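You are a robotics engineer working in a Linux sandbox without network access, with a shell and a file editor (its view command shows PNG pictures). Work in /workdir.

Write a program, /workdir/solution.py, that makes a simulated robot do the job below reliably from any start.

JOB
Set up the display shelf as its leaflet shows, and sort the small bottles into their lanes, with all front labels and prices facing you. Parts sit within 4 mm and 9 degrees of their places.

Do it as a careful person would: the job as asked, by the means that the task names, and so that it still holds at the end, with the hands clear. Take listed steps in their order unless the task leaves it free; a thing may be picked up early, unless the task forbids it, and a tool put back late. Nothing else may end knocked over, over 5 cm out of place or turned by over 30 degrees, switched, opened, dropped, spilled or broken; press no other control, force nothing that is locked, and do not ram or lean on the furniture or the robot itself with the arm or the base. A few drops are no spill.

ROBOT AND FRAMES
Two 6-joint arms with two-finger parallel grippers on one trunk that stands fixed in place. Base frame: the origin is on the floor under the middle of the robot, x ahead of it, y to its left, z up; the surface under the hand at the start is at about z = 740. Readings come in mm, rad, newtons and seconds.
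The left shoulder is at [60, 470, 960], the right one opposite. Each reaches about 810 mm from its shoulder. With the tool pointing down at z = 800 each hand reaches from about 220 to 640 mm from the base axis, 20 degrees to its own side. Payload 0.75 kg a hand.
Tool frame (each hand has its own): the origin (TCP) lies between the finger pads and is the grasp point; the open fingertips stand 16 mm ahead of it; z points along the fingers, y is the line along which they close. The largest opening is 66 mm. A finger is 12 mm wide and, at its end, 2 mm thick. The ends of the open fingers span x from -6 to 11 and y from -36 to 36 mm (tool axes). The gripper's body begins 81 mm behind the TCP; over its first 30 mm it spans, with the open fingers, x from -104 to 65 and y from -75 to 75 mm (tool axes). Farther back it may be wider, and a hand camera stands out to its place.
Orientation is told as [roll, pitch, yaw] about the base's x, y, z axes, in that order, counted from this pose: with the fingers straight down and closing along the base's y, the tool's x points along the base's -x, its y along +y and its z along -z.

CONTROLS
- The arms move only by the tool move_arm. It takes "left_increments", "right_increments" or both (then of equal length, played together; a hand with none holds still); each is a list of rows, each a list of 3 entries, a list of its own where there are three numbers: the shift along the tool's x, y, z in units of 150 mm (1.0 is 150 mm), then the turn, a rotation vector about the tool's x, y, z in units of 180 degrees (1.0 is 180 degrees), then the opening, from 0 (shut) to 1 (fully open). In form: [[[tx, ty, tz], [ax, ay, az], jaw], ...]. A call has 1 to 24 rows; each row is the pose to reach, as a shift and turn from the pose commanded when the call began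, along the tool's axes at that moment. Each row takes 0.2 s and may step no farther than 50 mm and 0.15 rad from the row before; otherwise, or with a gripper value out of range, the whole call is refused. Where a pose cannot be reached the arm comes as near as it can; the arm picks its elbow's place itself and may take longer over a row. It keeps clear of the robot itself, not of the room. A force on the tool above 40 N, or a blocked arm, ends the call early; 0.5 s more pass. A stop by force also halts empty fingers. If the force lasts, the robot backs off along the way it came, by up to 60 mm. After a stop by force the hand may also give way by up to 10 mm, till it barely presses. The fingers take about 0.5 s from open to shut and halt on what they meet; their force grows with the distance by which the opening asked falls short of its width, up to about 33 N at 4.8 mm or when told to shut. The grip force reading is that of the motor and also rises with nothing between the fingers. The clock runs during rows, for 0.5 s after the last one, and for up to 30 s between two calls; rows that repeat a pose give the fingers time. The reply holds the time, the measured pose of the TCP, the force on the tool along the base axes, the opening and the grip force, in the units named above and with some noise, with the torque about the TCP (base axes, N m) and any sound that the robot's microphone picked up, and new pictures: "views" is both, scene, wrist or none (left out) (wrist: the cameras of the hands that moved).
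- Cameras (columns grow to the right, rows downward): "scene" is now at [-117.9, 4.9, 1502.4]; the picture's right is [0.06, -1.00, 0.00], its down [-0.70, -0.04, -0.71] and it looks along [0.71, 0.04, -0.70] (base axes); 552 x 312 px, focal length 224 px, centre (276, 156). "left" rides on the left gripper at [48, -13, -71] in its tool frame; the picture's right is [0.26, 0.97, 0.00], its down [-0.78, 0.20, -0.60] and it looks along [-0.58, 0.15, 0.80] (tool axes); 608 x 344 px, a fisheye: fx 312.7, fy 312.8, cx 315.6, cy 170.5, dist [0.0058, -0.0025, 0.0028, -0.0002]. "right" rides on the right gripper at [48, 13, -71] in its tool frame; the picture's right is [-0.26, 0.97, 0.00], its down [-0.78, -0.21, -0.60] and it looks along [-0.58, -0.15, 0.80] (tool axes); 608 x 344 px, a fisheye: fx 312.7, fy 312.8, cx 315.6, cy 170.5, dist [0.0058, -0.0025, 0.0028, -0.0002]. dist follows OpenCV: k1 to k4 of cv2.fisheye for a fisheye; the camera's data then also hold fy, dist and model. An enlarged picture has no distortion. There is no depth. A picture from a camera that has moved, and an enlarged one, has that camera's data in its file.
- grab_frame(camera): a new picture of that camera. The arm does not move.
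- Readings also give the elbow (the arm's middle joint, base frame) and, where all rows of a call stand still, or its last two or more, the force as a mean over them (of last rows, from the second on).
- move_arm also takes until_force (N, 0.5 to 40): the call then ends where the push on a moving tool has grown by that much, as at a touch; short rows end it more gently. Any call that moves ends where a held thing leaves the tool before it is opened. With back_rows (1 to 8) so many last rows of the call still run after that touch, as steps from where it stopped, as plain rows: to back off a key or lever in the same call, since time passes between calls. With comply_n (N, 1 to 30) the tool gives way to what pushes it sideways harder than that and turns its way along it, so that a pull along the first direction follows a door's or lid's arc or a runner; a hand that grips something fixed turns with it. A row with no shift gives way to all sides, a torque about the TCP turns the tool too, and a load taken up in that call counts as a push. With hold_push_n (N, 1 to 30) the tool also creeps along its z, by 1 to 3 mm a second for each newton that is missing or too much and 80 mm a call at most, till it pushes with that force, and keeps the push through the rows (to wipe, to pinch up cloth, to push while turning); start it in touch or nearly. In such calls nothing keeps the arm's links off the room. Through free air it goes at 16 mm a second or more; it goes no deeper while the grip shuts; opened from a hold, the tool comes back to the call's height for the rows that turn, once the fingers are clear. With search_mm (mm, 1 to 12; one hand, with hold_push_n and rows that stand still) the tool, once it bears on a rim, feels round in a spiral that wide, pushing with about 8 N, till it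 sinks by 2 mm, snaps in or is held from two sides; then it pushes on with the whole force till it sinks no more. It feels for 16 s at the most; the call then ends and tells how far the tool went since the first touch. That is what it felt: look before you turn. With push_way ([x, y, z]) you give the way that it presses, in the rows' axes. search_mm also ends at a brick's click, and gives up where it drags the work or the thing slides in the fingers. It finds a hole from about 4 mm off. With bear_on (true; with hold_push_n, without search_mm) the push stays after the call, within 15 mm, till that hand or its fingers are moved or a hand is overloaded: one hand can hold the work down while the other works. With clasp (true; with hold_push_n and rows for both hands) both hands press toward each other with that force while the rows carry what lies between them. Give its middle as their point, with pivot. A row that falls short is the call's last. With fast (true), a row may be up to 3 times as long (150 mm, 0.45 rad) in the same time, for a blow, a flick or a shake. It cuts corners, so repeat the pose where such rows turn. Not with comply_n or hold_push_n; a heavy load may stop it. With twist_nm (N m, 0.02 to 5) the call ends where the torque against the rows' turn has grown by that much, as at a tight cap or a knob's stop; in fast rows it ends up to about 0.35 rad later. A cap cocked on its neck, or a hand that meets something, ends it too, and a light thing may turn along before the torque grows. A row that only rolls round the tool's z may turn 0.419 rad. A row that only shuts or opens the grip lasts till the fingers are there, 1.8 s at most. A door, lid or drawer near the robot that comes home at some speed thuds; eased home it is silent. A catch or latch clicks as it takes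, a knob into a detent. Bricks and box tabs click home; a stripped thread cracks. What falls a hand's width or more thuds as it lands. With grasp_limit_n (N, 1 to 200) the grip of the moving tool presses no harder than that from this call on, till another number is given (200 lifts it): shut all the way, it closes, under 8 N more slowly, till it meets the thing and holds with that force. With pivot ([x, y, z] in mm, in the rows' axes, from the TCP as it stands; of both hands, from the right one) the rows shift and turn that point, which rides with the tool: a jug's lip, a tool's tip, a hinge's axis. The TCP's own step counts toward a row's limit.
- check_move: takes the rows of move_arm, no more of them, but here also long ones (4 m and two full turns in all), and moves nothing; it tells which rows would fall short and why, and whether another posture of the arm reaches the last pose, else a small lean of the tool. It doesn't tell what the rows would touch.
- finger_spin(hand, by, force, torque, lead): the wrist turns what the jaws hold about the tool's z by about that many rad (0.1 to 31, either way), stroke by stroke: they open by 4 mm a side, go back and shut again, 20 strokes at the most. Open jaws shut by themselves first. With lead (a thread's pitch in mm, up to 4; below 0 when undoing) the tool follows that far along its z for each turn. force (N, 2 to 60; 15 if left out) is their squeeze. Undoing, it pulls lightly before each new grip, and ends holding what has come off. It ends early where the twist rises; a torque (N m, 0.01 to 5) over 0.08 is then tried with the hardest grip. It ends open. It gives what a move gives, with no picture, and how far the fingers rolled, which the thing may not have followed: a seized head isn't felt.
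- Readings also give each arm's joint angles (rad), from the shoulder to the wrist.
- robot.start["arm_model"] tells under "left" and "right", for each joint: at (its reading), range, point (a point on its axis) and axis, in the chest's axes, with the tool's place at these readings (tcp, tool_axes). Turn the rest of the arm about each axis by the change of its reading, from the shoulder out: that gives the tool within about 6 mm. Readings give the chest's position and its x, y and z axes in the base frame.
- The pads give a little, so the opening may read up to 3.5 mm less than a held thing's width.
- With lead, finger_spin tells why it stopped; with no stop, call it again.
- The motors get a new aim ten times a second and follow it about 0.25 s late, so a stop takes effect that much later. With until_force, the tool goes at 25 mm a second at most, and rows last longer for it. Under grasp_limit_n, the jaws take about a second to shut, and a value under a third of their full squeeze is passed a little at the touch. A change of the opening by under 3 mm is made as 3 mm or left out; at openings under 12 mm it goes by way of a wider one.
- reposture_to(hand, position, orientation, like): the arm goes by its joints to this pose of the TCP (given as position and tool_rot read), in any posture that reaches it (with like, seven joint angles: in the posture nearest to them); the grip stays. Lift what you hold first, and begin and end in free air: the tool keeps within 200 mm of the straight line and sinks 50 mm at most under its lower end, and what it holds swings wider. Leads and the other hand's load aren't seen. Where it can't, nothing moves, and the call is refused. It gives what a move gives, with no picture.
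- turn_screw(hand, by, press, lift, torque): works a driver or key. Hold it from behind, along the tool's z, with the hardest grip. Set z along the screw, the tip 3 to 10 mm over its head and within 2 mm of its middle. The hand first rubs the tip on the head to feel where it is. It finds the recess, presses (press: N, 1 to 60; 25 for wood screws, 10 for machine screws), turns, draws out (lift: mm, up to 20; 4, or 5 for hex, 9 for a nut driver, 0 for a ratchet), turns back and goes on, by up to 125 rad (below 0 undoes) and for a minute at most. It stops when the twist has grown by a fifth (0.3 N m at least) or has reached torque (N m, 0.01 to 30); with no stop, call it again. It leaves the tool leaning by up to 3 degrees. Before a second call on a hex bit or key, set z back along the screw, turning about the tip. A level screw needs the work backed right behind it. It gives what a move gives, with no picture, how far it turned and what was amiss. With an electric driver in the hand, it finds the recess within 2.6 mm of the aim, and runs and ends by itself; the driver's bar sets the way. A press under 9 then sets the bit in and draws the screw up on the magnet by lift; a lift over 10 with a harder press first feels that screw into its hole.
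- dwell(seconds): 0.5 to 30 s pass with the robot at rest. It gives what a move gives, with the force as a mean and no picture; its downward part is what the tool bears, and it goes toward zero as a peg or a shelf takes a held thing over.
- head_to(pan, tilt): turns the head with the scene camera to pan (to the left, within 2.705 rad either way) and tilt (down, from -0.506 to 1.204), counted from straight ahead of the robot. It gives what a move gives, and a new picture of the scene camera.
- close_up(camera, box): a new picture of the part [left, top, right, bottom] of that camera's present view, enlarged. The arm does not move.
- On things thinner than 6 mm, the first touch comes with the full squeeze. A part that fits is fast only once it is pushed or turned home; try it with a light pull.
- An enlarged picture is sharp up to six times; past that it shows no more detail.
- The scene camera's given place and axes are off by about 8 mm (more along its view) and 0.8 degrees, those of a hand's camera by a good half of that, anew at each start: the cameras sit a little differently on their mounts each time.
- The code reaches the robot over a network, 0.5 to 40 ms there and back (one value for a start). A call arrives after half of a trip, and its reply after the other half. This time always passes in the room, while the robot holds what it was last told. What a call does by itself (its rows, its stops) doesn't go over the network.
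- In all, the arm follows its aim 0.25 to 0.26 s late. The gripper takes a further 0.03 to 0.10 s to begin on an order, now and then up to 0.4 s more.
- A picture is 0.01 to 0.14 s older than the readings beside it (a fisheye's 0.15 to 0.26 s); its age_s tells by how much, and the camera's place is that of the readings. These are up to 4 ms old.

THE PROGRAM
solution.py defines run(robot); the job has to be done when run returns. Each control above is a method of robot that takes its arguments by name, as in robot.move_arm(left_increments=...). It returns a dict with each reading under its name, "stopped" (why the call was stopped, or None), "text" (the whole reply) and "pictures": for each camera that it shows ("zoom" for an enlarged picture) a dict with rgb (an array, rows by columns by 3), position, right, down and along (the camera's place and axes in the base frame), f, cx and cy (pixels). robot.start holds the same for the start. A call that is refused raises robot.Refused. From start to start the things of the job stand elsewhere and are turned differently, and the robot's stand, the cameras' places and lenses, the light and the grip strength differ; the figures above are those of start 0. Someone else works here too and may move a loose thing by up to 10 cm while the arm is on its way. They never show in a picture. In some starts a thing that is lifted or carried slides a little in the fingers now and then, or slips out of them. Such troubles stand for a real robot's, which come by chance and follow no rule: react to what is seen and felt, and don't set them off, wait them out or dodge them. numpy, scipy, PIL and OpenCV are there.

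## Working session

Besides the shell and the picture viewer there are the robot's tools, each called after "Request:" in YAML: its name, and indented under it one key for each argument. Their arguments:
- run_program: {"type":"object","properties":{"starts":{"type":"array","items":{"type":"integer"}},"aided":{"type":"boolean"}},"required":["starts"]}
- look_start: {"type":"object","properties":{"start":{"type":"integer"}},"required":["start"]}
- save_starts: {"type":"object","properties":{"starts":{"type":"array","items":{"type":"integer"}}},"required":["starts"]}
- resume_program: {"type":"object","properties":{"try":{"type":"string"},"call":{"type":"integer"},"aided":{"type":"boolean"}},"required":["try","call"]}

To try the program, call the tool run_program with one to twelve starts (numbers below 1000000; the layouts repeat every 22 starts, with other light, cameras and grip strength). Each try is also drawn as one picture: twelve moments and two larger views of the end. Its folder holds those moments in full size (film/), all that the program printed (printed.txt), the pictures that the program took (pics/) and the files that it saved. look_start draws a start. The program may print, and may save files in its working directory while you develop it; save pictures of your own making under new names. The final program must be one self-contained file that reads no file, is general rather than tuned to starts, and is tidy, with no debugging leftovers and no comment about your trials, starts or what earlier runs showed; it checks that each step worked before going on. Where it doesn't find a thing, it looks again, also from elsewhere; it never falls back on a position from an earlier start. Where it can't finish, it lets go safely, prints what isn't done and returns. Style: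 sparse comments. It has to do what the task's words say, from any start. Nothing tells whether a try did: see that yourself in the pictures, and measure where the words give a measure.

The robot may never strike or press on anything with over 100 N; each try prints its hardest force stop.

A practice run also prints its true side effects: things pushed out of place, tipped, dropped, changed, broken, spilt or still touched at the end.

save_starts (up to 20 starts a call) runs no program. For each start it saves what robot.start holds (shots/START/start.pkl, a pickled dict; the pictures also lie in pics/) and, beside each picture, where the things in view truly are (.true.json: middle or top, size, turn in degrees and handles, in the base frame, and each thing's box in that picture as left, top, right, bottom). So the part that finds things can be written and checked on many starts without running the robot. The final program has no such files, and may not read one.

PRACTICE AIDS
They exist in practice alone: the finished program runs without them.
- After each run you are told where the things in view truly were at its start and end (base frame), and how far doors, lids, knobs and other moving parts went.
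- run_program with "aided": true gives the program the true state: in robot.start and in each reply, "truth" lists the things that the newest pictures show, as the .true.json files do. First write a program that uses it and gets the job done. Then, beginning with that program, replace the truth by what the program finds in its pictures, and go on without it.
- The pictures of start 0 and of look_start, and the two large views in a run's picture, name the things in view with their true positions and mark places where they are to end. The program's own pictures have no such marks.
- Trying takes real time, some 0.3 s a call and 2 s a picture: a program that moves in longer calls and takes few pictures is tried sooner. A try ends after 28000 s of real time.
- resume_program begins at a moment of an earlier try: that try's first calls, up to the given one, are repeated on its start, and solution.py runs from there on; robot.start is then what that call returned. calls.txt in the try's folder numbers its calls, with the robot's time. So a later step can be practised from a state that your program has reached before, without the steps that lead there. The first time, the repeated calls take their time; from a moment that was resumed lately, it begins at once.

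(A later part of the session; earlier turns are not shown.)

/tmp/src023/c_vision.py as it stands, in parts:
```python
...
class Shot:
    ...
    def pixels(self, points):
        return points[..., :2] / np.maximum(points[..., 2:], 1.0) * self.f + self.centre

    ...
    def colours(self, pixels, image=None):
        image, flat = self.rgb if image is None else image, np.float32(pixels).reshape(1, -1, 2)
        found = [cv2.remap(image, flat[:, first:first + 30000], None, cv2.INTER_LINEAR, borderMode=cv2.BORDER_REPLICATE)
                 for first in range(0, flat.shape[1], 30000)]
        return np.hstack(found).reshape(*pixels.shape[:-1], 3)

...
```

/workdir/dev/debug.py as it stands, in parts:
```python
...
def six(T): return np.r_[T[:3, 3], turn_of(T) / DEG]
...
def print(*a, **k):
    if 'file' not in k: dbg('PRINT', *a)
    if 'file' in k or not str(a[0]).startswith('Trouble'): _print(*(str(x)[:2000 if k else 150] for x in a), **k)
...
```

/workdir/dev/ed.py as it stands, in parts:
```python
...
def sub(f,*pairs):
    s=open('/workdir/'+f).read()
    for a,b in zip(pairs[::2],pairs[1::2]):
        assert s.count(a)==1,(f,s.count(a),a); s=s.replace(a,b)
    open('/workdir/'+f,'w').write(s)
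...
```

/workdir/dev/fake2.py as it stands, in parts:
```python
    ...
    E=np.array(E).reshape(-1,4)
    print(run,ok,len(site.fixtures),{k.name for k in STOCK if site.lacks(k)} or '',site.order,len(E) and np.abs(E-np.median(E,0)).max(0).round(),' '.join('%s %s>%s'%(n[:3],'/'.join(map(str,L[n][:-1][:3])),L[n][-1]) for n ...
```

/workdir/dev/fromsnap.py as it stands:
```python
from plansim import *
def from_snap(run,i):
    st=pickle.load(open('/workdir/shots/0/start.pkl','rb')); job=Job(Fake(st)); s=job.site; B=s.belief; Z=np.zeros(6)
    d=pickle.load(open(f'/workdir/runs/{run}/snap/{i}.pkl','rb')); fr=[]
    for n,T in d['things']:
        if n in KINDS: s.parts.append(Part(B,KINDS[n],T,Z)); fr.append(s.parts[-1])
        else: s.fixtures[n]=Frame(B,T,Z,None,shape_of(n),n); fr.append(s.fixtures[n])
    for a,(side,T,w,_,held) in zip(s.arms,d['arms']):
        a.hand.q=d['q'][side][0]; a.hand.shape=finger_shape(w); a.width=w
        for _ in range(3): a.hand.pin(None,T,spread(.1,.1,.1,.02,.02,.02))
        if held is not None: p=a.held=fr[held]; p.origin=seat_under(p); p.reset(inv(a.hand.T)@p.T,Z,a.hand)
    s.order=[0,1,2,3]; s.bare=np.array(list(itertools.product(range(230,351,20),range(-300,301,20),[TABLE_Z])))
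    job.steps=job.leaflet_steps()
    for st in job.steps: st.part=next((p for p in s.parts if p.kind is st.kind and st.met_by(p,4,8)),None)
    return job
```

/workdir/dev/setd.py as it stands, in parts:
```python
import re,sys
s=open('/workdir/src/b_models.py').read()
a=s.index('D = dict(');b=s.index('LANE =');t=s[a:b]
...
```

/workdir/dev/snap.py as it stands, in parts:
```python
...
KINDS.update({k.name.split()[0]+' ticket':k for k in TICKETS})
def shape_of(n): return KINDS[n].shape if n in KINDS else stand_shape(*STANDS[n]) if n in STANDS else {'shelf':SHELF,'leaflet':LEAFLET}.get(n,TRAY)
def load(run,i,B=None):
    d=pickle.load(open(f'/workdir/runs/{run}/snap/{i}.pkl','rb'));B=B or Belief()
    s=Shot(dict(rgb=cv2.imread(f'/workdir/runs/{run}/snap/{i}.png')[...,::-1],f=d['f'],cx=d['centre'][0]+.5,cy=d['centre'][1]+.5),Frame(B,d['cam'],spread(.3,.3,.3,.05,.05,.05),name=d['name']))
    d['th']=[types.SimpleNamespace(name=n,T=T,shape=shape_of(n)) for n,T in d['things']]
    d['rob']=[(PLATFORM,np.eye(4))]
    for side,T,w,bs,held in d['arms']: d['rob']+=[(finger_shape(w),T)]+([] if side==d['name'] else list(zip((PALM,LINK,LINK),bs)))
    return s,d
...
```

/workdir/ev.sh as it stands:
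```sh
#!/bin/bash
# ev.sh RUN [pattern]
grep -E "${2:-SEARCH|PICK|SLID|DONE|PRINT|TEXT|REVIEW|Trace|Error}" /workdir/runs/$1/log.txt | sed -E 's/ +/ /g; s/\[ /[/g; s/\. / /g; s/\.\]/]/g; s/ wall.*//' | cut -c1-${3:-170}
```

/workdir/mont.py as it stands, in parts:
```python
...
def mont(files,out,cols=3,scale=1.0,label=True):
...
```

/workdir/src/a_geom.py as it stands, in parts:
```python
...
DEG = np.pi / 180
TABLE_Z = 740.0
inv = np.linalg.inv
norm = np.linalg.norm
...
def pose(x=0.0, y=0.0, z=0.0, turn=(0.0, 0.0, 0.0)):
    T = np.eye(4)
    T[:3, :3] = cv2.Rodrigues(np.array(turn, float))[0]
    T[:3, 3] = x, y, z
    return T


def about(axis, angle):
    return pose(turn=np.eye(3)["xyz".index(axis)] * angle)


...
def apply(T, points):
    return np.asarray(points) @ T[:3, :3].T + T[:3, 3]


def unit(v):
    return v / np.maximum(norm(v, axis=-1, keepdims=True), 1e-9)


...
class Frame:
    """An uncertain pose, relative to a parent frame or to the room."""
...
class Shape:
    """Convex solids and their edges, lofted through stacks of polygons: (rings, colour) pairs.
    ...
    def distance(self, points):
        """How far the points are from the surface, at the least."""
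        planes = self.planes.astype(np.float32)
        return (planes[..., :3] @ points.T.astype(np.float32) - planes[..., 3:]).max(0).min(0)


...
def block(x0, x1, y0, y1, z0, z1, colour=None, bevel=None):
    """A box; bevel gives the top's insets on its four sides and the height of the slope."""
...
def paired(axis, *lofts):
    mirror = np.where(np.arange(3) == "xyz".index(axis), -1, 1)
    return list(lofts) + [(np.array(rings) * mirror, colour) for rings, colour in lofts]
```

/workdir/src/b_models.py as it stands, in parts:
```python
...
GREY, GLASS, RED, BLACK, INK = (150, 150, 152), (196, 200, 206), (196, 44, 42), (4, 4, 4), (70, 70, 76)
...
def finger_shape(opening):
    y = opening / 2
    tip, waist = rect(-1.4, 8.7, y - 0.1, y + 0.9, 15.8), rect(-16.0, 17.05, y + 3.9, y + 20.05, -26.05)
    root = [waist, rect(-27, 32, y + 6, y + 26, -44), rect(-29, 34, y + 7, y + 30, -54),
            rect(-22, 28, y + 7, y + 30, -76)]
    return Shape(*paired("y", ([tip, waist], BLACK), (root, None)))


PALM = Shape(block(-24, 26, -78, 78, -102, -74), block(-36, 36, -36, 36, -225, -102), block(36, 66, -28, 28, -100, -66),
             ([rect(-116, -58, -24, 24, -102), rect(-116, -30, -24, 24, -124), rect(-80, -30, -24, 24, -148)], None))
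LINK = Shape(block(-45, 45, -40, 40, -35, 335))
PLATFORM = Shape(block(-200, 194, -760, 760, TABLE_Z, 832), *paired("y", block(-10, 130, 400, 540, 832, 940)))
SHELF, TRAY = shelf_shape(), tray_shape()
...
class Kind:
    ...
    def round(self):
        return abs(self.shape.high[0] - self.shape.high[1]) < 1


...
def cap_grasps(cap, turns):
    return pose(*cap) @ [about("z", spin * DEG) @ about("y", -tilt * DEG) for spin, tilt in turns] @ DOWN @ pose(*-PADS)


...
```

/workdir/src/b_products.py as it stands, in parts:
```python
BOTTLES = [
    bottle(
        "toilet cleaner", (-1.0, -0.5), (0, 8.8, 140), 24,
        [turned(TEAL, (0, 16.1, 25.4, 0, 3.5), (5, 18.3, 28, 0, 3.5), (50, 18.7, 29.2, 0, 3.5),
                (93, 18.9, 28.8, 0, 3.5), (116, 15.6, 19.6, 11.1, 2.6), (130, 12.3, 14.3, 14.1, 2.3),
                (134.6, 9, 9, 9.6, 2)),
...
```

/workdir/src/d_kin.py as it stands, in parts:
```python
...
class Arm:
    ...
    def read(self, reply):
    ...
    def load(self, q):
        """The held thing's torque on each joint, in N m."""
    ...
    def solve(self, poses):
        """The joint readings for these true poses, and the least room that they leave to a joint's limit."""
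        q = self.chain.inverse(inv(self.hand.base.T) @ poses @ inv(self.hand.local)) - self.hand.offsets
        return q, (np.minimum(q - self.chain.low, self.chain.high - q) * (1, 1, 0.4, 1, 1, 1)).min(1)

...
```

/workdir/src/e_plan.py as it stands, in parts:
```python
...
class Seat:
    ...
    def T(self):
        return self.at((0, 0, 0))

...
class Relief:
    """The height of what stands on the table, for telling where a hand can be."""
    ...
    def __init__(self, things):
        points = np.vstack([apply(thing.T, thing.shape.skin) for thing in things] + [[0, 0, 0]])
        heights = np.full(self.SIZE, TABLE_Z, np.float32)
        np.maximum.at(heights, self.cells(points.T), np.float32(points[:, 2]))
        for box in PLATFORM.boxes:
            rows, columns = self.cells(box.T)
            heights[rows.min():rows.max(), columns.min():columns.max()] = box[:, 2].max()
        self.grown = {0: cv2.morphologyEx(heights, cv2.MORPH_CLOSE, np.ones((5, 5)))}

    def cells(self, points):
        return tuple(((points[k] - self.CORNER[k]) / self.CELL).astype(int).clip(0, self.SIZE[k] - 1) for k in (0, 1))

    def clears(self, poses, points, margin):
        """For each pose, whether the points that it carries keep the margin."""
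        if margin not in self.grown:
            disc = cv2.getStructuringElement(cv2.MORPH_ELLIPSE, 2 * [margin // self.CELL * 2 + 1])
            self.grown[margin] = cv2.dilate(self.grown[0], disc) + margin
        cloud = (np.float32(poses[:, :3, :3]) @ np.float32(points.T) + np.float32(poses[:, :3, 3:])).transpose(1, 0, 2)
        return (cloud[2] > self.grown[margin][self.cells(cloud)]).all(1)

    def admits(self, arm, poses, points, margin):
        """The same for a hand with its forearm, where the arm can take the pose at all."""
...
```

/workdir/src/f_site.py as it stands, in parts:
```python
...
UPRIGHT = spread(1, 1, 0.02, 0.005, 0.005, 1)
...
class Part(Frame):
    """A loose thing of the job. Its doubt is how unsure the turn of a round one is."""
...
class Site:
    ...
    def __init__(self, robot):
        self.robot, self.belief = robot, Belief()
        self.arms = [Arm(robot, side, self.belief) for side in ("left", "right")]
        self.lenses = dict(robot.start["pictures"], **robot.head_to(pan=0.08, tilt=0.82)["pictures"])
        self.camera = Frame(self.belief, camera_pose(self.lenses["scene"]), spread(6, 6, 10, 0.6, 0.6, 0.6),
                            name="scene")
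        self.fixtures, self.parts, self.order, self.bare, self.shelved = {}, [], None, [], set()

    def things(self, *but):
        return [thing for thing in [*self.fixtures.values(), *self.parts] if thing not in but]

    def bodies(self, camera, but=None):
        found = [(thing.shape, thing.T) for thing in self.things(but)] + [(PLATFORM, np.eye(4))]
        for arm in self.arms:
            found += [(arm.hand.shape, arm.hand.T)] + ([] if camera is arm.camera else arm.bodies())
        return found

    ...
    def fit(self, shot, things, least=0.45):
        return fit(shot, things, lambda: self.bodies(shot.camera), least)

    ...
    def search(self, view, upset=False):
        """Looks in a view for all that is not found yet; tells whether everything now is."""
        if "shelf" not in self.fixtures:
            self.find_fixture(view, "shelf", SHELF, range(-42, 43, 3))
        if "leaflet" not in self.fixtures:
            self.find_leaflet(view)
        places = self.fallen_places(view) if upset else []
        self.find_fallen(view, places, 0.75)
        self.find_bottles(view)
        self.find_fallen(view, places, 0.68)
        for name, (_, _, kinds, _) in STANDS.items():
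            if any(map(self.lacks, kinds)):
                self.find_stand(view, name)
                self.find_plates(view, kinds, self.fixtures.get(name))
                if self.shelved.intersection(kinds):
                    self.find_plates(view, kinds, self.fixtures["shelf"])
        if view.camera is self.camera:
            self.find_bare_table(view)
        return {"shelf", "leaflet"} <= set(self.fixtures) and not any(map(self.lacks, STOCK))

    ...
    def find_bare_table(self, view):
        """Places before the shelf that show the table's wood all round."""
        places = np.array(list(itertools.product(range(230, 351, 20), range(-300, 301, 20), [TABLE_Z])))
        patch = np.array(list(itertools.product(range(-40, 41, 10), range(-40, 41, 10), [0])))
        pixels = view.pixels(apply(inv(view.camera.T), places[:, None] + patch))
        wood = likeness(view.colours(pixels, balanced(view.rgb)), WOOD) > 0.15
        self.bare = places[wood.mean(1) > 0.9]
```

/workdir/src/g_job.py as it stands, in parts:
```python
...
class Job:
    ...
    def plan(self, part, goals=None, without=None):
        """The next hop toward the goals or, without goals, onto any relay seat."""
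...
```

Request:
run_program:
  starts: [0,5,8,10]
  aided: true

```text
start 0: the program ran to its end; ended at 1088 s after 864 calls; force stops 0; side effects: shelf toilet0 is still touched; picture: runs/026_start0/film.png
truly, at the start (base frame, mm): lane divider middle [298.0, 275.0, 775.0], turned -107.0 degrees; lane divider middle [330.0, 265.0, 775.0], turned -107.0 degrees; lane divider middle [363.0, 255.0, 775.0], turned -107.0 degrees; front guard middle [679.0, 77.0, 768.0], turned -88.0 degrees; toilet cleaner ticket middle [436.0, -293.0, 771.0], turned -96.0 degrees; bathroom cleaner ticket middle [399.0, -193.0, 771.0], turned -96.0 degrees; bleach ticket middle [389.0, -288.0, 771.0], turned -96.0 degrees; floor cleaner ticket middle [447.0, -198.0, 771.0], turned -96.0 degrees; small bleach bottle middle [573.0, 516.0, 837.0], turned 53.0 degrees; small toilet cleaner bottle middle [577.0, 429.0, 829.0], turned -79.0 degrees; small floor cleaner bottle middle [582.0, 340.0, 829.0], turned 85.0 degrees; small bathroom cleaner bottle middle [651.0, 520.0, 829.0], turned -101.0 degrees; small toilet cleaner bottle middle [656.0, 431.0, 829.0], turned 108.0 degrees; small bleach bottle middle [660.0, 344.0, 837.0], turned -157.0 degrees; small bathroom cleaner bottle middle [567.0, -182.0, 829.0], turned 95.0 degrees; small floor cleaner bottle middle [565.0, -270.0, 829.0], turned -101.0 degrees
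truly, at the end (base frame, mm): lane divider middle [363.0, 256.0, 775.0], turned 73.0 degrees; lane divider middle [545.0, 66.0, 783.0], turned -180.0 degrees; lane divider middle [545.0, 143.0, 783.0], turned -180.0 degrees; front guard middle [679.0, 77.0, 768.0], turned -88.0 degrees; toilet cleaner ticket middle [436.0, -293.0, 771.0], turned -96.0 degrees; bathroom cleaner ticket middle [399.0, -193.0, 771.0], turned -96.0 degrees; bleach ticket middle [389.0, -288.0, 771.0], turned -96.0 degrees; floor cleaner ticket middle [447.0, -198.0, 771.0], turned -96.0 degrees; small bleach bottle middle [573.0, 516.0, 837.0], turned 53.0 degrees; small toilet cleaner bottle middle [241.0, 83.0, 795.0], turned 119.0 degrees; small floor cleaner bottle middle [582.0, 340.0, 829.0], turned 85.0 degrees; small bathroom cleaner bottle middle [651.0, 520.0, 829.0], turned -101.0 degrees; small toilet cleaner bottle middle [656.0, 431.0, 829.0], turned 108.0 degrees; small bleach bottle middle [660.0, 344.0, 837.0], turned -157.0 degrees; small bathroom cleaner bottle middle [567.0, -182.0, 829.0], turned 95.0 degrees; small floor cleaner bottle middle [565.0, -270.0, 829.0], turned -101.0 degrees
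 = f(*a, **k)
  File "solution.py", line 1962, in do
    return self.bring(step)
           ~~~~~~~~~~^^^^^^
  File "solution.py", line 2092, in g
    c = before(*a, **k) if before else None
        ~~~~~~^^^^^^^^^
  File "solution.py", line 2160, in _cap
    if _S['n'] > 700 and not PLATES: raise RuntimeError('cap')
                                     ^^^^^^^^^^^^^^^^^^^^^^^^^
RuntimeError: cap

start 5: the program ran to its end; ended at 345 s after 247 calls; force stops 0; side effects: none; picture: runs/026_start5/film.png
truly, at the start (base frame, mm): lane divider middle [262.0, 341.0, 775.0], turned -87.0 degrees; lane divider middle [296.0, 342.0, 775.0], turned -87.0 degrees; lane divider middle [330.0, 344.0, 775.0], turned -87.0 degrees; front guard middle [643.0, 139.0, 768.0], turned -95.0 degrees; toilet cleaner ticket middle [396.0, -203.0, 771.0], turned -57.0 degrees; bathroom cleaner ticket middle [304.0, -148.0, 771.0], turned -57.0 degrees; bleach ticket middle [356.0, -229.0, 771.0], turned -57.0 degrees; floor cleaner ticket middle [345.0, -122.0, 771.0], turned -57.0 degrees; small bleach bottle middle [542.0, 573.0, 837.0], turned 42.0 degrees; small toilet cleaner bottle middle [529.0, 487.0, 829.0], turned -90.0 degrees; small floor cleaner bottle middle [517.0, 399.0, 829.0], turned 74.0 degrees; small bathroom cleaner bottle middle [619.0, 562.0, 829.0], turned -112.0 degrees; small toilet cleaner bottle middle [607.0, 474.0, 829.0], turned 97.0 degrees; small bleach bottle middle [594.0, 388.0, 837.0], turned -168.0 degrees; small bathroom cleaner bottle middle [527.0, -129.0, 829.0], turned 98.0 degrees; small floor cleaner bottle middle [530.0, -217.0, 829.0], turned -98.0 degrees
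truly, at the end (base frame, mm): lane divider middle [262.0, 341.0, 775.0], turned -87.0 degrees; lane divider middle [296.0, 342.0, 775.0], turned -87.0 degrees; lane divider middle [330.0, 344.0, 775.0], turned -87.0 degrees; front guard middle [643.0, 139.0, 768.0], turned -95.0 degrees; toilet cleaner ticket middle [396.0, -203.0, 771.0], turned -57.0 degrees; bathroom cleaner ticket middle [304.0, -148.0, 771.0], turned -57.0 degrees; bleach ticket middle [356.0, -229.0, 771.0], turned -57.0 degrees; floor cleaner ticket middle [345.0, -122.0, 771.0], turned -57.0 degrees; small bleach bottle middle [271.0, -251.0, 833.0], turned -1.0 degrees; small toilet cleaner bottle middle [582.0, 509.0, 766.0], turned -75.0 degrees; small floor cleaner bottle middle [292.0, 150.0, 826.0], turned 30.0 degrees; small bathroom cleaner bottle middle [621.0, 570.0, 829.0], turned -114.0 degrees; small toilet cleaner bottle middle [702.0, 470.0, 768.0], turned 90.0 degrees; small bleach bottle middle [291.0, 51.0, 833.0], turned 90.0 degrees; small bathroom cleaner bottle middle [527.0, -129.0, 829.0], turned 98.0 degrees; small floor cleaner bottle middle [530.0, -217.0, 829.0], turned -98.0 degrees
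Stopped: the toilet cleaner does not get in the back of lane 1.
Not done: the toilet cleaner in the back of lane 1, the bathroom cleaner in the back of lane 2, the bleach in the back of lane 3, the floor cleaner in

start 8: the program ran to its end; ended at 249 s after 193 calls; force stops 0; side effects: none; picture: runs/026_start8/film.png
truly, at the start (base frame, mm): lane divider middle [393.0, 337.0, 775.0], turned -87.0 degrees; lane divider middle [427.0, 339.0, 775.0], turned -87.0 degrees; lane divider middle [461.0, 342.0, 775.0], turned -87.0 degrees; front guard middle [633.0, 15.0, 768.0], turned -92.0 degrees; toilet cleaner ticket middle [315.0, -300.0, 771.0], turned -87.0 degrees; bathroom cleaner ticket middle [262.0, -207.0, 771.0], turned -87.0 degrees; bleach ticket middle [267.0, -303.0, 771.0], turned -87.0 degrees; floor cleaner ticket middle [310.0, -204.0, 771.0], turned -87.0 degrees; small bleach bottle middle [544.0, 442.0, 837.0], turned 48.0 degrees; small toilet cleaner bottle middle [541.0, 355.0, 829.0], turned -84.0 degrees; small floor cleaner bottle middle [538.0, 266.0, 829.0], turned 80.0 degrees; small bathroom cleaner bottle middle [621.0, 440.0, 829.0], turned -106.0 degrees; small toilet cleaner bottle middle [619.0, 351.0, 829.0], turned 103.0 degrees; small bleach bottle middle [616.0, 264.0, 837.0], turned -162.0 degrees; small bathroom cleaner bottle middle [539.0, -236.0, 829.0], turned 101.0 degrees; small floor cleaner bottle middle [546.0, -324.0, 829.0], turned -95.0 degrees
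truly, at the end (base frame, mm): lane divider middle [393.0, 337.0, 775.0], turned -87.0 degrees; lane divider middle [427.0, 339.0, 775.0], turned -87.0 degrees; lane divider middle [461.0, 342.0, 775.0], turned -87.0 degrees; front guard middle [633.0, 15.0, 768.0], turned -92.0 degrees; toilet cleaner ticket middle [315.0, -300.0, 771.0], turned -87.0 degrees; bathroom cleaner ticket middle [262.0, -207.0, 771.0], turned -87.0 degrees; bleach ticket middle [267.0, -303.0, 771.0], turned -87.0 degrees; floor cleaner ticket middle [310.0, -204.0, 771.0], turned -87.0 degrees; small bleach bottle middle [544.0, 442.0, 837.0], turned 48.0 degrees; small toilet cleaner bottle middle [250.0, 91.0, 760.0], turned 150.0 degrees; small floor cleaner bottle middle [539.0, 266.0, 829.0], turned 80.0 degrees; small bathroom cleaner bottle middle [622.0, 440.0, 829.0], turned -106.0 degrees; small toilet cleaner bottle middle [620.0, 350.0, 829.0], turned 103.0 degrees; small bleach bottle middle [617.0, 264.0, 837.0], turned -162.0 degrees; small bathroom cleaner bottle middle [539.0, -236.0, 829.0], turned 101.0 degrees; small floor cleaner bottle middle [546.0, -324.0, 829.0], turned -95.0 degrees
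Stopped: the toilet cleaner does not get in the back of lane 1.
Not done: the toilet cleaner in the back of lane 1, the bathroom cleaner in the back of lane 2, the bleach in the back of lane 3, the floor cleaner in

start 10: the program ran to its end; ended at 195 s after 153 calls; force stops 0; side effects: shelf toilet0 is still touched; picture: runs/026_start10/film.png
truly, at the start (base frame, mm): lane divider middle [283.0, 365.0, 775.0], turned -71.0 degrees; lane divider middle [315.0, 376.0, 775.0], turned -71.0 degrees; lane divider middle [347.0, 386.0, 775.0], turned -71.0 degrees; front guard middle [638.0, 66.0, 768.0], turned -88.0 degrees; toilet cleaner ticket middle [329.0, -249.0, 771.0], turned -91.0 degrees; bathroom cleaner ticket middle [283.0, -152.0, 771.0], turned -91.0 degrees; bleach ticket middle [281.0, -248.0, 771.0], turned -91.0 degrees; floor cleaner ticket middle [331.0, -153.0, 771.0], turned -91.0 degrees; small bleach bottle middle [518.0, 481.0, 837.0], turned 51.0 degrees; small toilet cleaner bottle middle [519.0, 394.0, 829.0], turned -81.0 degrees; small floor cleaner bottle middle [521.0, 304.0, 829.0], turned 83.0 degrees; small bathroom cleaner bottle middle [596.0, 482.0, 829.0], turned -103.0 degrees; small toilet cleaner bottle middle [598.0, 393.0, 829.0], turned 106.0 degrees; small bleach bottle middle [599.0, 306.0, 837.0], turned -159.0 degrees; small bathroom cleaner bottle middle [539.0, -194.0, 829.0], turned 94.0 degrees; small floor cleaner bottle middle [536.0, -282.0, 829.0], turned -102.0 degrees
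truly, at the end (base frame, mm): lane divider middle [283.0, 365.0, 775.0], turned -71.0 degrees; lane divider middle [315.0, 376.0, 775.0], turned -71.0 degrees; lane divider middle [347.0, 386.0, 775.0], turned -71.0 degrees; front guard middle [638.0, 66.0, 768.0], turned -88.0 degrees; toilet cleaner ticket middle [329.0, -249.0, 771.0], turned -91.0 degrees; bathroom cleaner ticket middle [283.0, -152.0, 771.0], turned -91.0 degrees; bleach ticket middle [281.0, -248.0, 771.0], turned -91.0 degrees; floor cleaner ticket middle [331.0, -153.0, 771.0], turned -91.0 degrees; small bleach bottle middle [518.0, 481.0, 837.0], turned 51.0 degrees; small toilet cleaner bottle middle [242.0, 144.0, 796.0], turned -77.0 degrees; small floor cleaner bottle middle [521.0, 304.0, 829.0], turned 83.0 degrees; small bathroom cleaner bottle middle [596.0, 482.0, 829.0], turned -103.0 degrees; small toilet cleaner bottle middle [598.0, 393.0, 829.0], turned 106.0 degrees; small bleach bottle middle [599.0, 306.0, 837.0], turned -159.0 degrees; small bathroom cleaner bottle middle [539.0, -194.0, 829.0], turned 94.0 degrees; small floor cleaner bottle middle [536.0, -282.0, 829.0], turned -102.0 degrees
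Stopped: the toilet cleaner does not get in the back of lane 1.
Not done: the toilet cleaner in the back of lane 1, the bathroom cleaner in the back of lane 2, the bleach in the back of lane 3, the floor cleaner in
```

```bash
cd /workdir; rm -rf runs/026*/pics; for s in 0 5 8 10; do echo == $s; ./ev.sh 026_start$s "PICK|PRINT|SEARCH" 140 | sed -E 's/ x \[[^]]*\]//; s/ cleaner//; s/est-true.*//; s/PRINT //' | awk '/TIP/{f=1} f' | head -$((s==5?16:8)) | cut -c1-110; done; cd dev; python3 - <<'EOF'
from fromsnap import *
ims=[]
for s_ in (0,8,10):
    run='026_start%d'%s_; i=sorted(int(f[:-4]) for f in os.listdir(f'/workdir/runs/{run}/snap') if f.endswith('png') and int(f[:-4])>10020)[0]
    v,d=load(run,i); ims.append(v.rgb.astype(np.uint8)[280:560,250:700])
mont(ims,'/workdir/m.png',3)
EOF
```

```text
== 0
[101 152] Tr TIP toilet [287 104 773]
[104 158] Trouble: tipped.
[119 168] SEARCH 10118 True 7 set() [0 1 2 3]
[119 168] PICK left divider [370 253 748 -0 -0 -18] tool z [0.0, -0.0, -1.0] at [0 -29 38] room 0.45
[148 228] PICK left divider [337 263 748 -0 -0 -18] tool z [0.01, -0.0, -1.0] at [0 -29 38] room 0.40
[176 262] PICK left divider [370 254 748 -0 -1 -17] tool z [0.11, 0.32, -0.94] at [0 1 39] room 0.47
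[205 301] PICK left divider [305 273 748 -0 -0 -17] tool z [0.11, 0.32, -0.94] at [0 1 39] room 0.38
[231 331] PICK left divider [370 253 748 -0 -0 -17] tool z [0.16, 0.47, -0.87] at [0 -7 35] room 0.51
== 5
[76 112] Tr TIP toilet [526 500 775]
[79 119] Trouble: tipped.
[113 130] SEARCH 10094 False 7 {'toilet'} [0 1 2 3]
[115 160] SEARCH 115 True 7 set() [0 1 2 3]
[115 160] PICK left floor [514 409 744 0 -0 166] tool z [0.07, -0.25, -0.97] at [-1 5 169] room 0.45
[142 214] PICK left bleach [591 399 744 -0 0 -79] tool z [0.25, -0.08, -0.97] at [1 1 182] room 0.34
[173 259] PICK left bleach [538 583 744 0 0 132] tool z [0.59, -0.66, -0.47] at [4 -0 180] room 0.51
[207 310] Trouble: no toilet can be brought in the back of lane 1.
[217 322] Trouble: no toilet can be brought in the back of lane 1.
[223 322] Trouble: no toilet can be brought in the back of lane 1.
[229 322] Trouble: no toilet can be brought in the back of lane 1.
[235 322] Trouble: no toilet can be brought in the back of lane 1.
[241 322] Trouble: no toilet can be brought in the back of lane 1.
[247 322] Trouble: no toilet can be brought in the back of lane 1.
[247 322] Stopped: the toilet does not get in the back of lane 1.
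[247 322] Not done: the toilet in the back of lane 1, the bathroom cleaner in the back of lane 2, the bleach i
== 8
[145 199] Tr TIP toilet [290 161 770]
[148 206] Trouble: tipped.
[163 216] SEARCH 10162 True 7 set() [0 1 2 3]
[163 216] Trouble: no toilet can be brought in the back of lane 1.
[168 216] Trouble: no toilet can be brought in the back of lane 1.
[173 216] Trouble: no toilet can be brought in the back of lane 1.
[178 216] Trouble: no toilet can be brought in the back of lane 1.
[183 216] Trouble: no toilet can be brought in the back of lane 1.
== 10
[102 140] Tr TIP toilet [293 158 772]
[105 147] Trouble: tipped.
[123 161] SEARCH 10121 True 7 set() [0 1 2 3]
[123 161] Trouble: no toilet can be brought in the back of lane 1.
[128 161] Trouble: no toilet can be brought in the back of lane 1.
[133 161] Trouble: no toilet can be brought in the back of lane 1.
[138 161] Trouble: no toilet can be brought in the back of lane 1.
[143 161] Trouble: no toilet can be brought in the back of lane 1.
```

View /workdir/m.png

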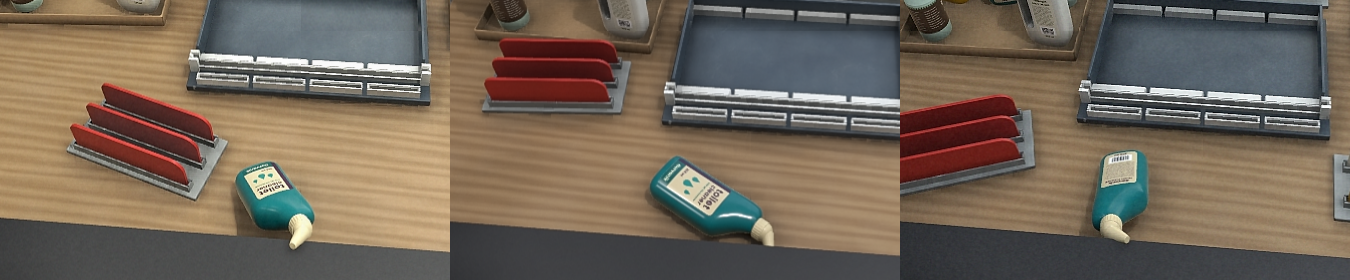

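```bash
cd /workdir/dev; cat > fall3.py <<'EOF'
from fromsnap import *
for a in sys.argv[1:]:
    run,i=a.split(':'); job=from_snap(run,int(i)); s=job.site; d=pickle.load(open(f'/workdir/runs/{run}/snap/{i}.pkl','rb'))
    for p in [p for p in s.parts if p.fallen]:
        k=p.kind; c=apply(p.T,(0,0,85)); t=min(d['truth'],key=lambda t:norm(c-t['centre']))
        sk=apply(p.T,k.shape.skin)
        print(a,'cap',apply(p.T,k.cap),'axis',p.T[:3,2],'est-true',c-t['centre'],'plat dist',PLATFORM.distance(sk).min().round(1),'true',PLATFORM.distance(sk-c+t['centre']).min().round(1),sk[PLATFORM.distance(sk).argmin()]-c+t['centre'])
        rel=Relief(s.things(p)); rows=[]
        for arm,spin,tilt in itertools.product(s.arms,range(0,360,15),range(-135,136,15)):
            g=cap_grasps(k.cap,[(spin,tilt)])[0]; H=p.T@g
            if abs(H[2,1])<.75 and H[2,2]<-.4 and arm.solve(H[None])[1][0]>.02:
                own=k.shape.distance(apply(g,np.vstack([PALM.skin,finger_shape(k.thickness+8).skin]))).min()
                rows.append((abs(H[2,1])<.45 and H[2,2]<-.55,own>1.2,*[rel.admits(arm,H[None],finger_shape(o).skin,m)[0] for o in (48,36) for m in (2,0)],rel.clears(H[None],PALM.skin,2)[0]))
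        R=np.array(rows).reshape(-1,7); print('  ',len(R),R.sum(0),R[R[:,0]&R[:,1]].sum(0) if len(R) else '')
EOF
python3 fall3.py 026_start0:119 026_start8:168 026_start10:128 026_start5:223
```

```text
026_start0:119 cap [185.18  60.47 844.09] axis [-0.69 -0.15  0.71] est-true [ -1.69 -11.15  12.42] plat dist -12.8 true -14.3 [182.44  74.77 806.78]
   312 [122 128  13  26  13  28 238] [93 93 11 24 11 24 93]
026_start8:168 cap [232.4   40.87 757.22] axis [-0.5  -0.86  0.01] est-true [ 2.5   1.81 -2.32] plat dist 5.7 true 3.2 [197.15  25.74 762.64]
   132 [82 30  3  4  4 14 31] [16 16  0  0  0  2  3]
026_start10:128 cap [193.46 143.02 828.31] axis [-0.84 -0.17  0.52] est-true [-0.41 -0.38  4.3 ] plat dist -10.7 true -12.0 [183.68 140.84 816.35]
   186 [ 77  38   0   0   0   0 106] [13 13  0  0  0  0 13]
026_start5:223 cap [633.51 545.72 763.99] axis [0.96 0.28 0.01] est-true [ 1.06 13.12 -1.8 ] plat dist 300.3 true 299.3 [493.28 509.91 767.6 ]
   42 [28  6  0  0  0  0  3] [4 4 0 0 0 0 0]
026_start5:223 cap [752.49 473.34 754.38] axis [ 0.96  0.   -0.27] est-true [-2.47 12.09  1.24] plat dist 419.3 true 421.8 [615.8  462.14 775.29]
   0 [0. 0. 0. 0. 0. 0. 0.] 
```

```bash
cd /workdir/dev; cat > plat.py <<'EOF'
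from fromsnap import *
ims=[]
for a in sys.argv[1:]:
    run,i=a.split(':'); v,d=load(run,int(i)); im=np.clip(v.rgb**0.8*3.3,0,255).astype(np.uint8); print(a,d['name'],d['cam'][:3,3])
    for (x,z),c in (((194,832),(255,0,0)),((205,808),(0,255,0)),((194,740),(0,0,255))):
        P=apply(inv(d['cam']),[(x,y,z) for y in range(-700,700,12)]); P=P[P[:,2]>20]
        for p in v.pixels(P): cv2.circle(im,(int(p[0]),int(p[1])),1,c,-1)
    ims.append(im)
mont(ims,'/workdir/m.png',3)
EOF
python3 - <<'EOF'
from fromsnap import *
for run in ('025_start14','023_start223'):
    L=[]
    for f in os.listdir(f'/workdir/runs/{run}/snap'):
        if f.endswith('pkl'):
            d=pickle.load(open(f'/workdir/runs/{run}/snap/{f}','rb'))
            if d['name']=='scene': continue
            P=apply(inv(d['cam']),[(200,y,820) for y in range(-400,400,10)]); P=P[P[:,2]>20]; px=P[:,:2]/P[:,2:]*d['f']+d['centre']
            n=((px>0)&(px<(608,344))).all(1).sum()
            if n>12: L.append((int(f[:-4]),int(n),d['cam'][[0,2],3].astype(int).tolist()))
    print(run,sorted(L)[:14])
EOF
```

```text
025_start14 [(79, 17, [305, 1007]), (83, 14, [302, 981]), (86, 14, [305, 976]), (91, 19, [304, 1026]), (94, 19, [306, 1027]), (99, 17, [304, 1005]), (178, 44, [423, 1200]), (181, 22, [306, 1023]), (184, 20, [305, 1000]), (188, 20, [306, 994]), (193, 22, [306, 1026]), (198, 23, [307, 1030]), (203, 22, [308, 1022]), (239, 29, [295, 973])]
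023_start223 [(120, 28, [250, 1012]), (412, 13, [293, 977]), (424, 16, [294, 1000]), (429, 24, [296, 1025]), (434, 22, [295, 1008]), (437, 29, [293, 1070]), (519, 24, [321, 1026]), (524, 21, [317, 999]), (554, 33, [237, 1124]), (585, 32, [236, 1122]), (593, 32, [240, 1117]), (615, 32, [237, 1123]), (623, 32, [238, 1116]), (645, 32, [237, 1122])]
```

```bash
cd /workdir/dev; python3 plat.py 025_start14:178 025_start14:193 025_start14:239 023_start223:120 023_start223:554 023_start223:593
```

```text
025_start14:178 left [ 423.78  205.99 1200.37]
025_start14:193 left [ 306.32    5.37 1026.63]
025_start14:239 left [295.23  82.3  973.18]
023_start223:120 left [ 250.09  151.31 1012.1 ]
023_start223:554 left [ 237.04  280.76 1124.65]
023_start223:593 right [ 240.22 -286.28 1117.03]
```

View /workdir/m.png

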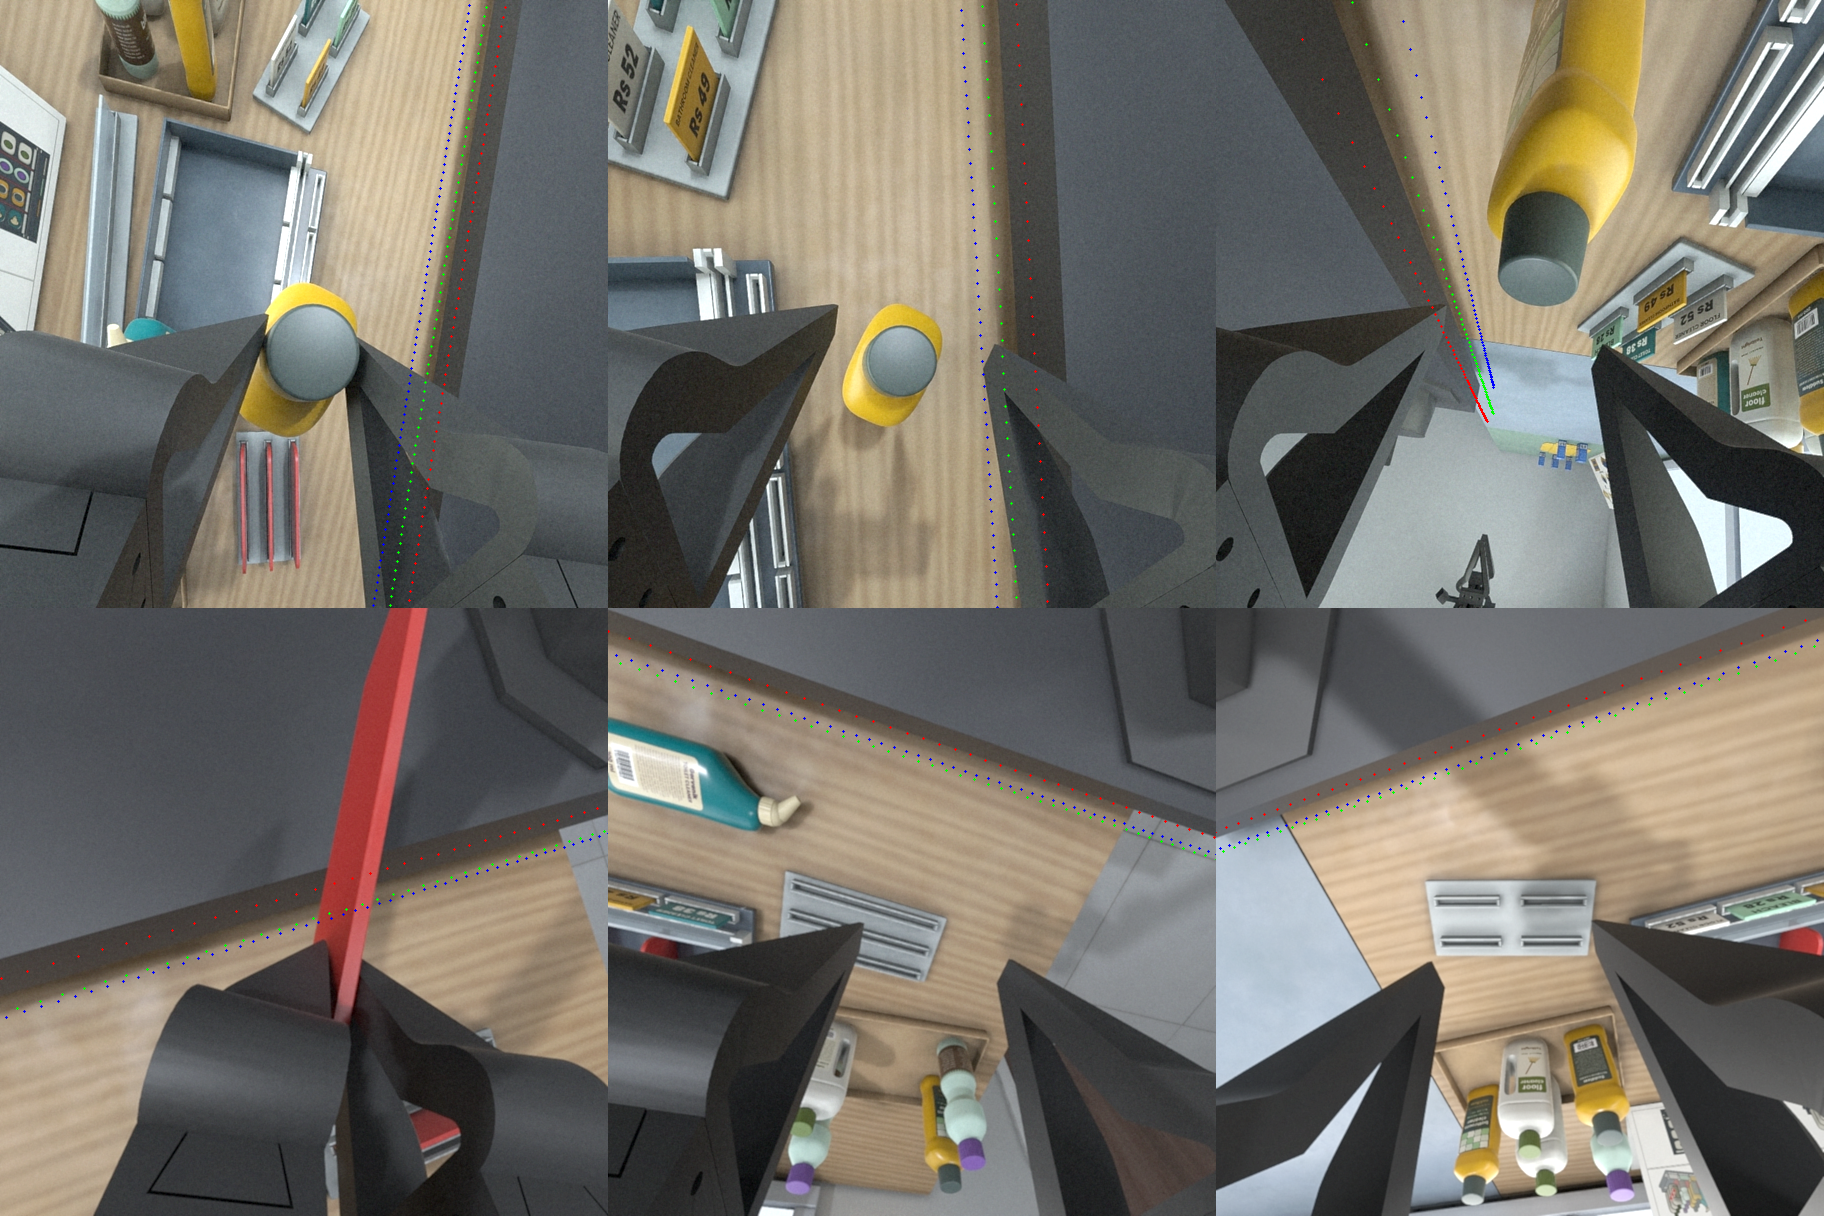

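```bash
cd /workdir/dev; python3 - <<'EOF'
from fromsnap import *
O={'025_start14':(-2.5,7.6),'023_start223':(8.5,4.6)}
top=[('025_start14',178,[(519,0),(476,260)]),('025_start14',193,[(440,0),(458,375)]),('025_start14',239,[(9,0),(191,305)]),('023_start223',120,[(0,340),(608,182)]),('023_start223',554,[(17,0),(608,207)]),('023_start223',593,[(0,200),(559,0)]),('023_start223',10540,[(36,480),(1070,558)])]
low=[('025_start14',178,[(481,0)]),('025_start14',193,[(395,0)]),('025_start14',239,[(126,0)]),('023_start223',120,[(0,395)]),('023_start223',554,[(608,230)])]
for L in (top,low):
    A=[];b=[]
    for run,i,px in L:
        v,d=load(run,i); c=d['cam'][:3,3]-(*O[run],0)
        for p in px:
            r=d['cam'][:3,:3]@np.r_[(p-v.centre)/v.f,1]; n=unit(np.array([r[2],-r[0]])); A.append(n); b.append(n@c[[0,2]])
    x=np.linalg.lstsq(A,b,rcond=None)[0]; print(x,np.array(A)@x-b)
for n in range(0,22,3): print(pickle.load(open(f'/workdir/shots/{n}/start.pkl','rb'))['chest position'],end=' ')
EOF
cd ..; for r in runs/02[23]*; do grep DONE $r/log.txt | grep -o 'est-true \[[^]]*\]' | tail -1; done | tr '\n' ' '
```

```text
[174.95 832.57] [ 4.34  5.25  0.38  0.43  0.04 -1.37 -3.68 -0.12 -2.66 -3.47 -2.77  0.56  0.    4.47]
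[175.49 755.04] [11.11 -9.87 -1.77  2.1  -1.6 ]
[-0.3, -0.1, 959.9] [-0.1, -0.1, 960.1] [0.1, 0.2, 959.9] [0.1, -0.0, 960.0] [0.0, -0.2, 960.0] [-0.0, -0.0, 960.1] [0.1, 0.1, 960.0] [0.2, -0.1, 959.9] est-true [ 2.  -5.4 -0.1] est-true [ 2.8 -4.8 -0.2] est-true [-13.9  -8.8   0.1] est-true [-6.9 -8.7  0.1] est-true [ 2.7 -5.1 -0.2] est-true [-5.9 -5.1  0. ] est-true [-10.6  -1.6  -0.2] est-true [ 8.   4.4 -0.3] est-true [-5.8 -6.8 -0. ] est-true [ -0.4 -13.   -0.2] est-true [8.1 6.4 0.1] est-true [ 1.  -0.1 -0. ] 
```

```bash
cd /workdir/dev; python3 - <<'EOF'
from fromsnap import *
import re
for r in sorted(glob.glob('/workdir/runs/02[23]*')):
    run=r.split('/')[-1]; v,d=load(run,10011)
    ids=sorted(int(f[:-4]) for f in os.listdir(r+'/snap') if f.endswith('pkl') and int(f[:-4])<10000)
    for i in ids[::-1]:
        e=pickle.load(open(f'{r}/snap/{i}.pkl','rb'))
        if e['name']=='scene': break
    xs=np.arange(150,205,.5); out=[]
    for y in (-200,0,200):
        c=np.mean([v.colours(v.pixels(apply(inv(e['cam']),[(x,y+k,832) for x in xs])))[:,0] for k in range(-10,11,2)],0); out.append(xs[2:-2][(c[4:]-c[:-4]).argmax()])
    print(run,out and np.array(out),re.findall(r'DONE.*est-true \[([^\]]*)\]',open(r+'/log.txt').read())[-1])
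EOF
```

```text
022_start165 [181. 181. 181.]  2.  -5.4 -0.1
022_start168 [181.5 182.5 183.5]  2.8 -4.8 -0.2
022_start177 [164.5 166.5 169. ] -13.9  -8.8   0.1
022_start181 [171.  173.  174.5] -6.9 -8.7  0.1
022_start194 [181.5 182.5 183.5]  2.7 -5.1 -0.2
022_start206 [196. 174. 175.] -5.9 -5.1  0. 
023_start220 [169. 169. 169.] -10.6  -1.6  -0.2
023_start223 [189. 188. 187.]  8.   4.4 -0.3
023_start232 [172.  173.  174.5] -5.8 -6.8 -0. 
023_start235 [175.  178.  180.5]  -0.4 -13.   -0.2
023_start237 [188.  187.5 187. ] 8.1 6.4 0.1
023_start241 [179.5 179.5 180. ]  1.  -0.1 -0. 
```

```bash
cd /workdir/dev; grep -n PLATFORM ../src/*.py *.py | cut -c1-140; python3 - <<'EOF'
from ed import *
sub('src/b_models.py','''PLATFORM = Shape(block(-200, 194, -760, 760, TABLE_Z, 832), *paired("y", block(-10, 130, 400, 540, 832, 940)))''',
'''PLATFORM = Shape(block(-60, 180, -760, 760, 0, 92, INK), *paired("y", block(-10, 130, 400, 540, 92, 200)), slack=2.0)''')
sub('src/e_plan.py','''        for box in PLATFORM.boxes:
            rows, columns = self.cells(box.T)
            heights[rows.min():rows.max(), columns.min():columns.max()] = box[:, 2].max()
''','')
sub('src/f_site.py',''' for thing in self.things(but)] + [(PLATFORM, np.eye(4))]''',''' for thing in self.things(but)]''',
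'''        self.fixtures, self.parts, self.order, self.bare, self.shelved = {}, [], None, [], set()''',
'''        self.platform = Frame(self.belief, pose(z=TABLE_Z), UPRIGHT * (9, 1, 1, 1, 1, 0.7), None, PLATFORM, "platform")
        self.fixtures, self.parts = {"platform": self.platform}, []
        self.order, self.bare, self.shelved = None, [], set()''',
'''            self.find_bare_table(view)
''','''            self.fit(view, [self.platform], 0.3)
            self.find_bare_table(view)
''')
sub('dev/snap.py',"{'shelf':SHELF,","{'platform':PLATFORM,'shelf':SHELF,","d['rob']=[(PLATFORM,np.eye(4))]","d['rob']=[]")
sub('dev/fall3.py',"sk=apply(p.T,k.shape.skin)","sk=apply(p.T,k.shape.skin)-(0,0,740); h=job.plan(p); print(h and (h.arm.side,round(h.cost,1)))")
sub('dev/fake2.py',"'%.0fs'%(time.time()-t)","L['platform'],six(site.platform.T)[[0,5]],len(E) and np.median(E,0)[0].round(1),'%.0fs'%(time.time()-t)")
EOF
python3 fall3.py 026_start0:119 026_start8:168 026_start10:128 & python3 fake2.py 022_start177 022_start206 023_start220 023_start223 023_start235 023_start237 > /tmp/a.txt 2>&1; wait; cut -c1-200 /tmp/a.txt
```

```text
../src/b_models.py:98:PLATFORM = Shape(block(-200, 194, -760, 760, TABLE_Z, 832), *paired("y", block(-10, 130, 400, 540, 832, 940)))
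../src/e_plan.py:32:        for box in PLATFORM.boxes:
../src/f_site.py:54:        found = [(thing.shape, thing.T) for thing in self.things(but)] + [(PLATFORM, np.eye(4))]
fall3.py:7:        print(a,'cap',apply(p.T,k.cap),'axis',p.T[:3,2],'est-true',c-t['centre'],'plat dist',PLATFORM.distance(sk).min().round(1)
snap.py:9:    d['rob']=[(PLATFORM,np.eye(4))]
('left', np.float64(3.7))
026_start0:119 cap [185.18  60.47 844.09] axis [-0.69 -0.15  0.71] est-true [ -1.69 -11.15  12.42] plat dist -2.0 true -5.0 [179.68  74.18  71.02]
   312 [122 128  13  38  19  52 239] [93 93 11 36 17 48 93]
None
026_start8:168 cap [232.4   40.87 757.22] axis [-0.5  -0.86  0.01] est-true [ 2.5   1.81 -2.32] plat dist 19.7 true 17.2 [197.15  25.74  22.64]
   132 [82 30  8  8  8 24 36] [16 16  0  0  0  4  3]
('left', np.float64(4.8))
026_start10:128 cap [193.46 143.02 828.31] axis [-0.84 -0.17  0.52] est-true [-0.41 -0.38  4.3 ] plat dist -1.9 true -3.2 [178.54 144.2   84.55]
   186 [ 77  38   5  23   6  28 108] [13 13  2  9  3  9 13]
022_start177 True 8  [0 1 2 3] [7. 3. 1. 3.] she 76/34/52>77 lea 85/52/49>85 div 81/81/80>80 tic 88/45/43>86 gua 88/64/88>87 [96] [-14.22  -0.66] -9.9 36s
022_start206 True 8  [0 1 2 3] [3. 1. 1. 3.] she 72/52/72>72 lea 86/51/51>84 div 84/84/79>76 tic 89/38/42>88 gua 83/82/82>84 [99] [-5.44 -0.27] -2.6 37s
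023_start220 True 8  [0 1 2 3] [3. 2. 1. 2.] she 74/54/52>74 lea 86/50/41>85 div 87/87/87>86 tic 87/35/0>86 gua 83/58/81>83 [99] [-10.86  -0.26] -8.0 29s
023_start223 True 8  [0 1 2 3] [3. 2. 1. 3.] she 74/52/55>76 lea 88/41/33>86 div 85/84/80>84 tic 88/87/37>89 gua 85/84/83>86 [99] [7.57 0.21] 8.9 27s
023_start235 True 8  [0 1 2 3] [9. 4. 1. 3.] she 74/36/66>78 lea 89/52/50>89 div 85/84/84>84 tic 88/42/22>88 gua 91/91/90>89 [96] [-3.17 -0.81] 3.8 24s
023_start237 True 8  [0 1 2 3] [1. 1. 1. 3.] she 73/50/31>75 lea 86/40/51>87 div 85/84/84>81 tic 93/38/30>91 gua 88/88/64>84 [99] [7.26 0.03] 9.0 25s
```

```bash
cd /workdir/dev; cat > fall4.py <<'EOF'
from fromsnap import *
job=from_snap('023_start223',10540); s=job.site; rel=Relief(s.things()); k=BOTTLES[int(sys.argv[1])]
for y in (0,140,-150):
    out=[]
    for h in range(0,360,15):
        for lean in range(18,91,2):
            T=pose(298,y,741)@about('z',h*DEG)@pose(k.shape.high[0])@about('y',lean*DEG)@pose(-k.shape.high[0])@about('z',np.pi*(h%2))
            if not rel.clears(T[None],k.shape.skin,0)[0]: break
        p=Part(s.belief,k,T,np.zeros(6)); s.parts.append(p); hop=job.plan(p); s.parts.remove(p)
        out.append('%d:%s'%(lean,'%.0f'%hop.cost if hop else 'X(%d)'%h))
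    print(k.name,y,*out,flush=True)
EOF
python3 fall4.py 0 > /tmp/a.txt & python3 fall4.py 3; wait; cat /tmp/a.txt
```

```text
floor cleaner 0 50:1 50:1 50:1 58:1 64:1 88:2 90:2 90:2 90:X(120) 62:3 50:1 48:1 48:1 48:1 50:1 60:3 90:X(240) 90:3 90:1 90:2 64:1 56:1 52:1 50:1
floor cleaner 140 50:0 66:1 62:1 62:0 62:0 64:0 88:1 90:2 90:X(120) 62:3 50:1 48:1 48:1 48:1 50:1 60:2 90:X(240) 90:2 90:2 90:3 64:1 56:1 50:1 52:1
floor cleaner -150 50:0 50:1 52:1 56:1 64:1 90:3 90:2 90:2 90:X(120) 62:3 50:1 48:1 48:1 48:1 50:1 60:2 90:X(240) 90:2 84:1 78:0 78:0 82:1 52:0 50:0
toilet cleaner 0 50:1 50:1 54:2 58:2 90:X(60) 90:2 90:2 90:2 90:X(120) 64:3 54:5 54:X(165) 52:X(180) 52:X(195) 56:3 64:X(225) 90:X(240) 90:3 90:2 90:3 70:3 66:2 54:2 50:1
toilet cleaner 140 54:1 70:1 66:1 64:1 64:1 70:1 90:2 90:2 90:X(120) 64:3 54:4 54:X(165) 52:X(180) 52:X(195) 56:3 64:X(225) 90:X(240) 90:2 90:2 90:3 68:3 66:2 54:1 54:1
toilet cleaner -150 52:1 52:1 54:1 58:1 74:X(60) 90:5 90:2 90:1 90:X(120) 64:3 54:4 54:X(165) 52:X(180) 52:X(195) 56:3 64:X(225) 90:X(240) 90:3 88:5 80:1 78:1 82:1 54:1 52:1
```

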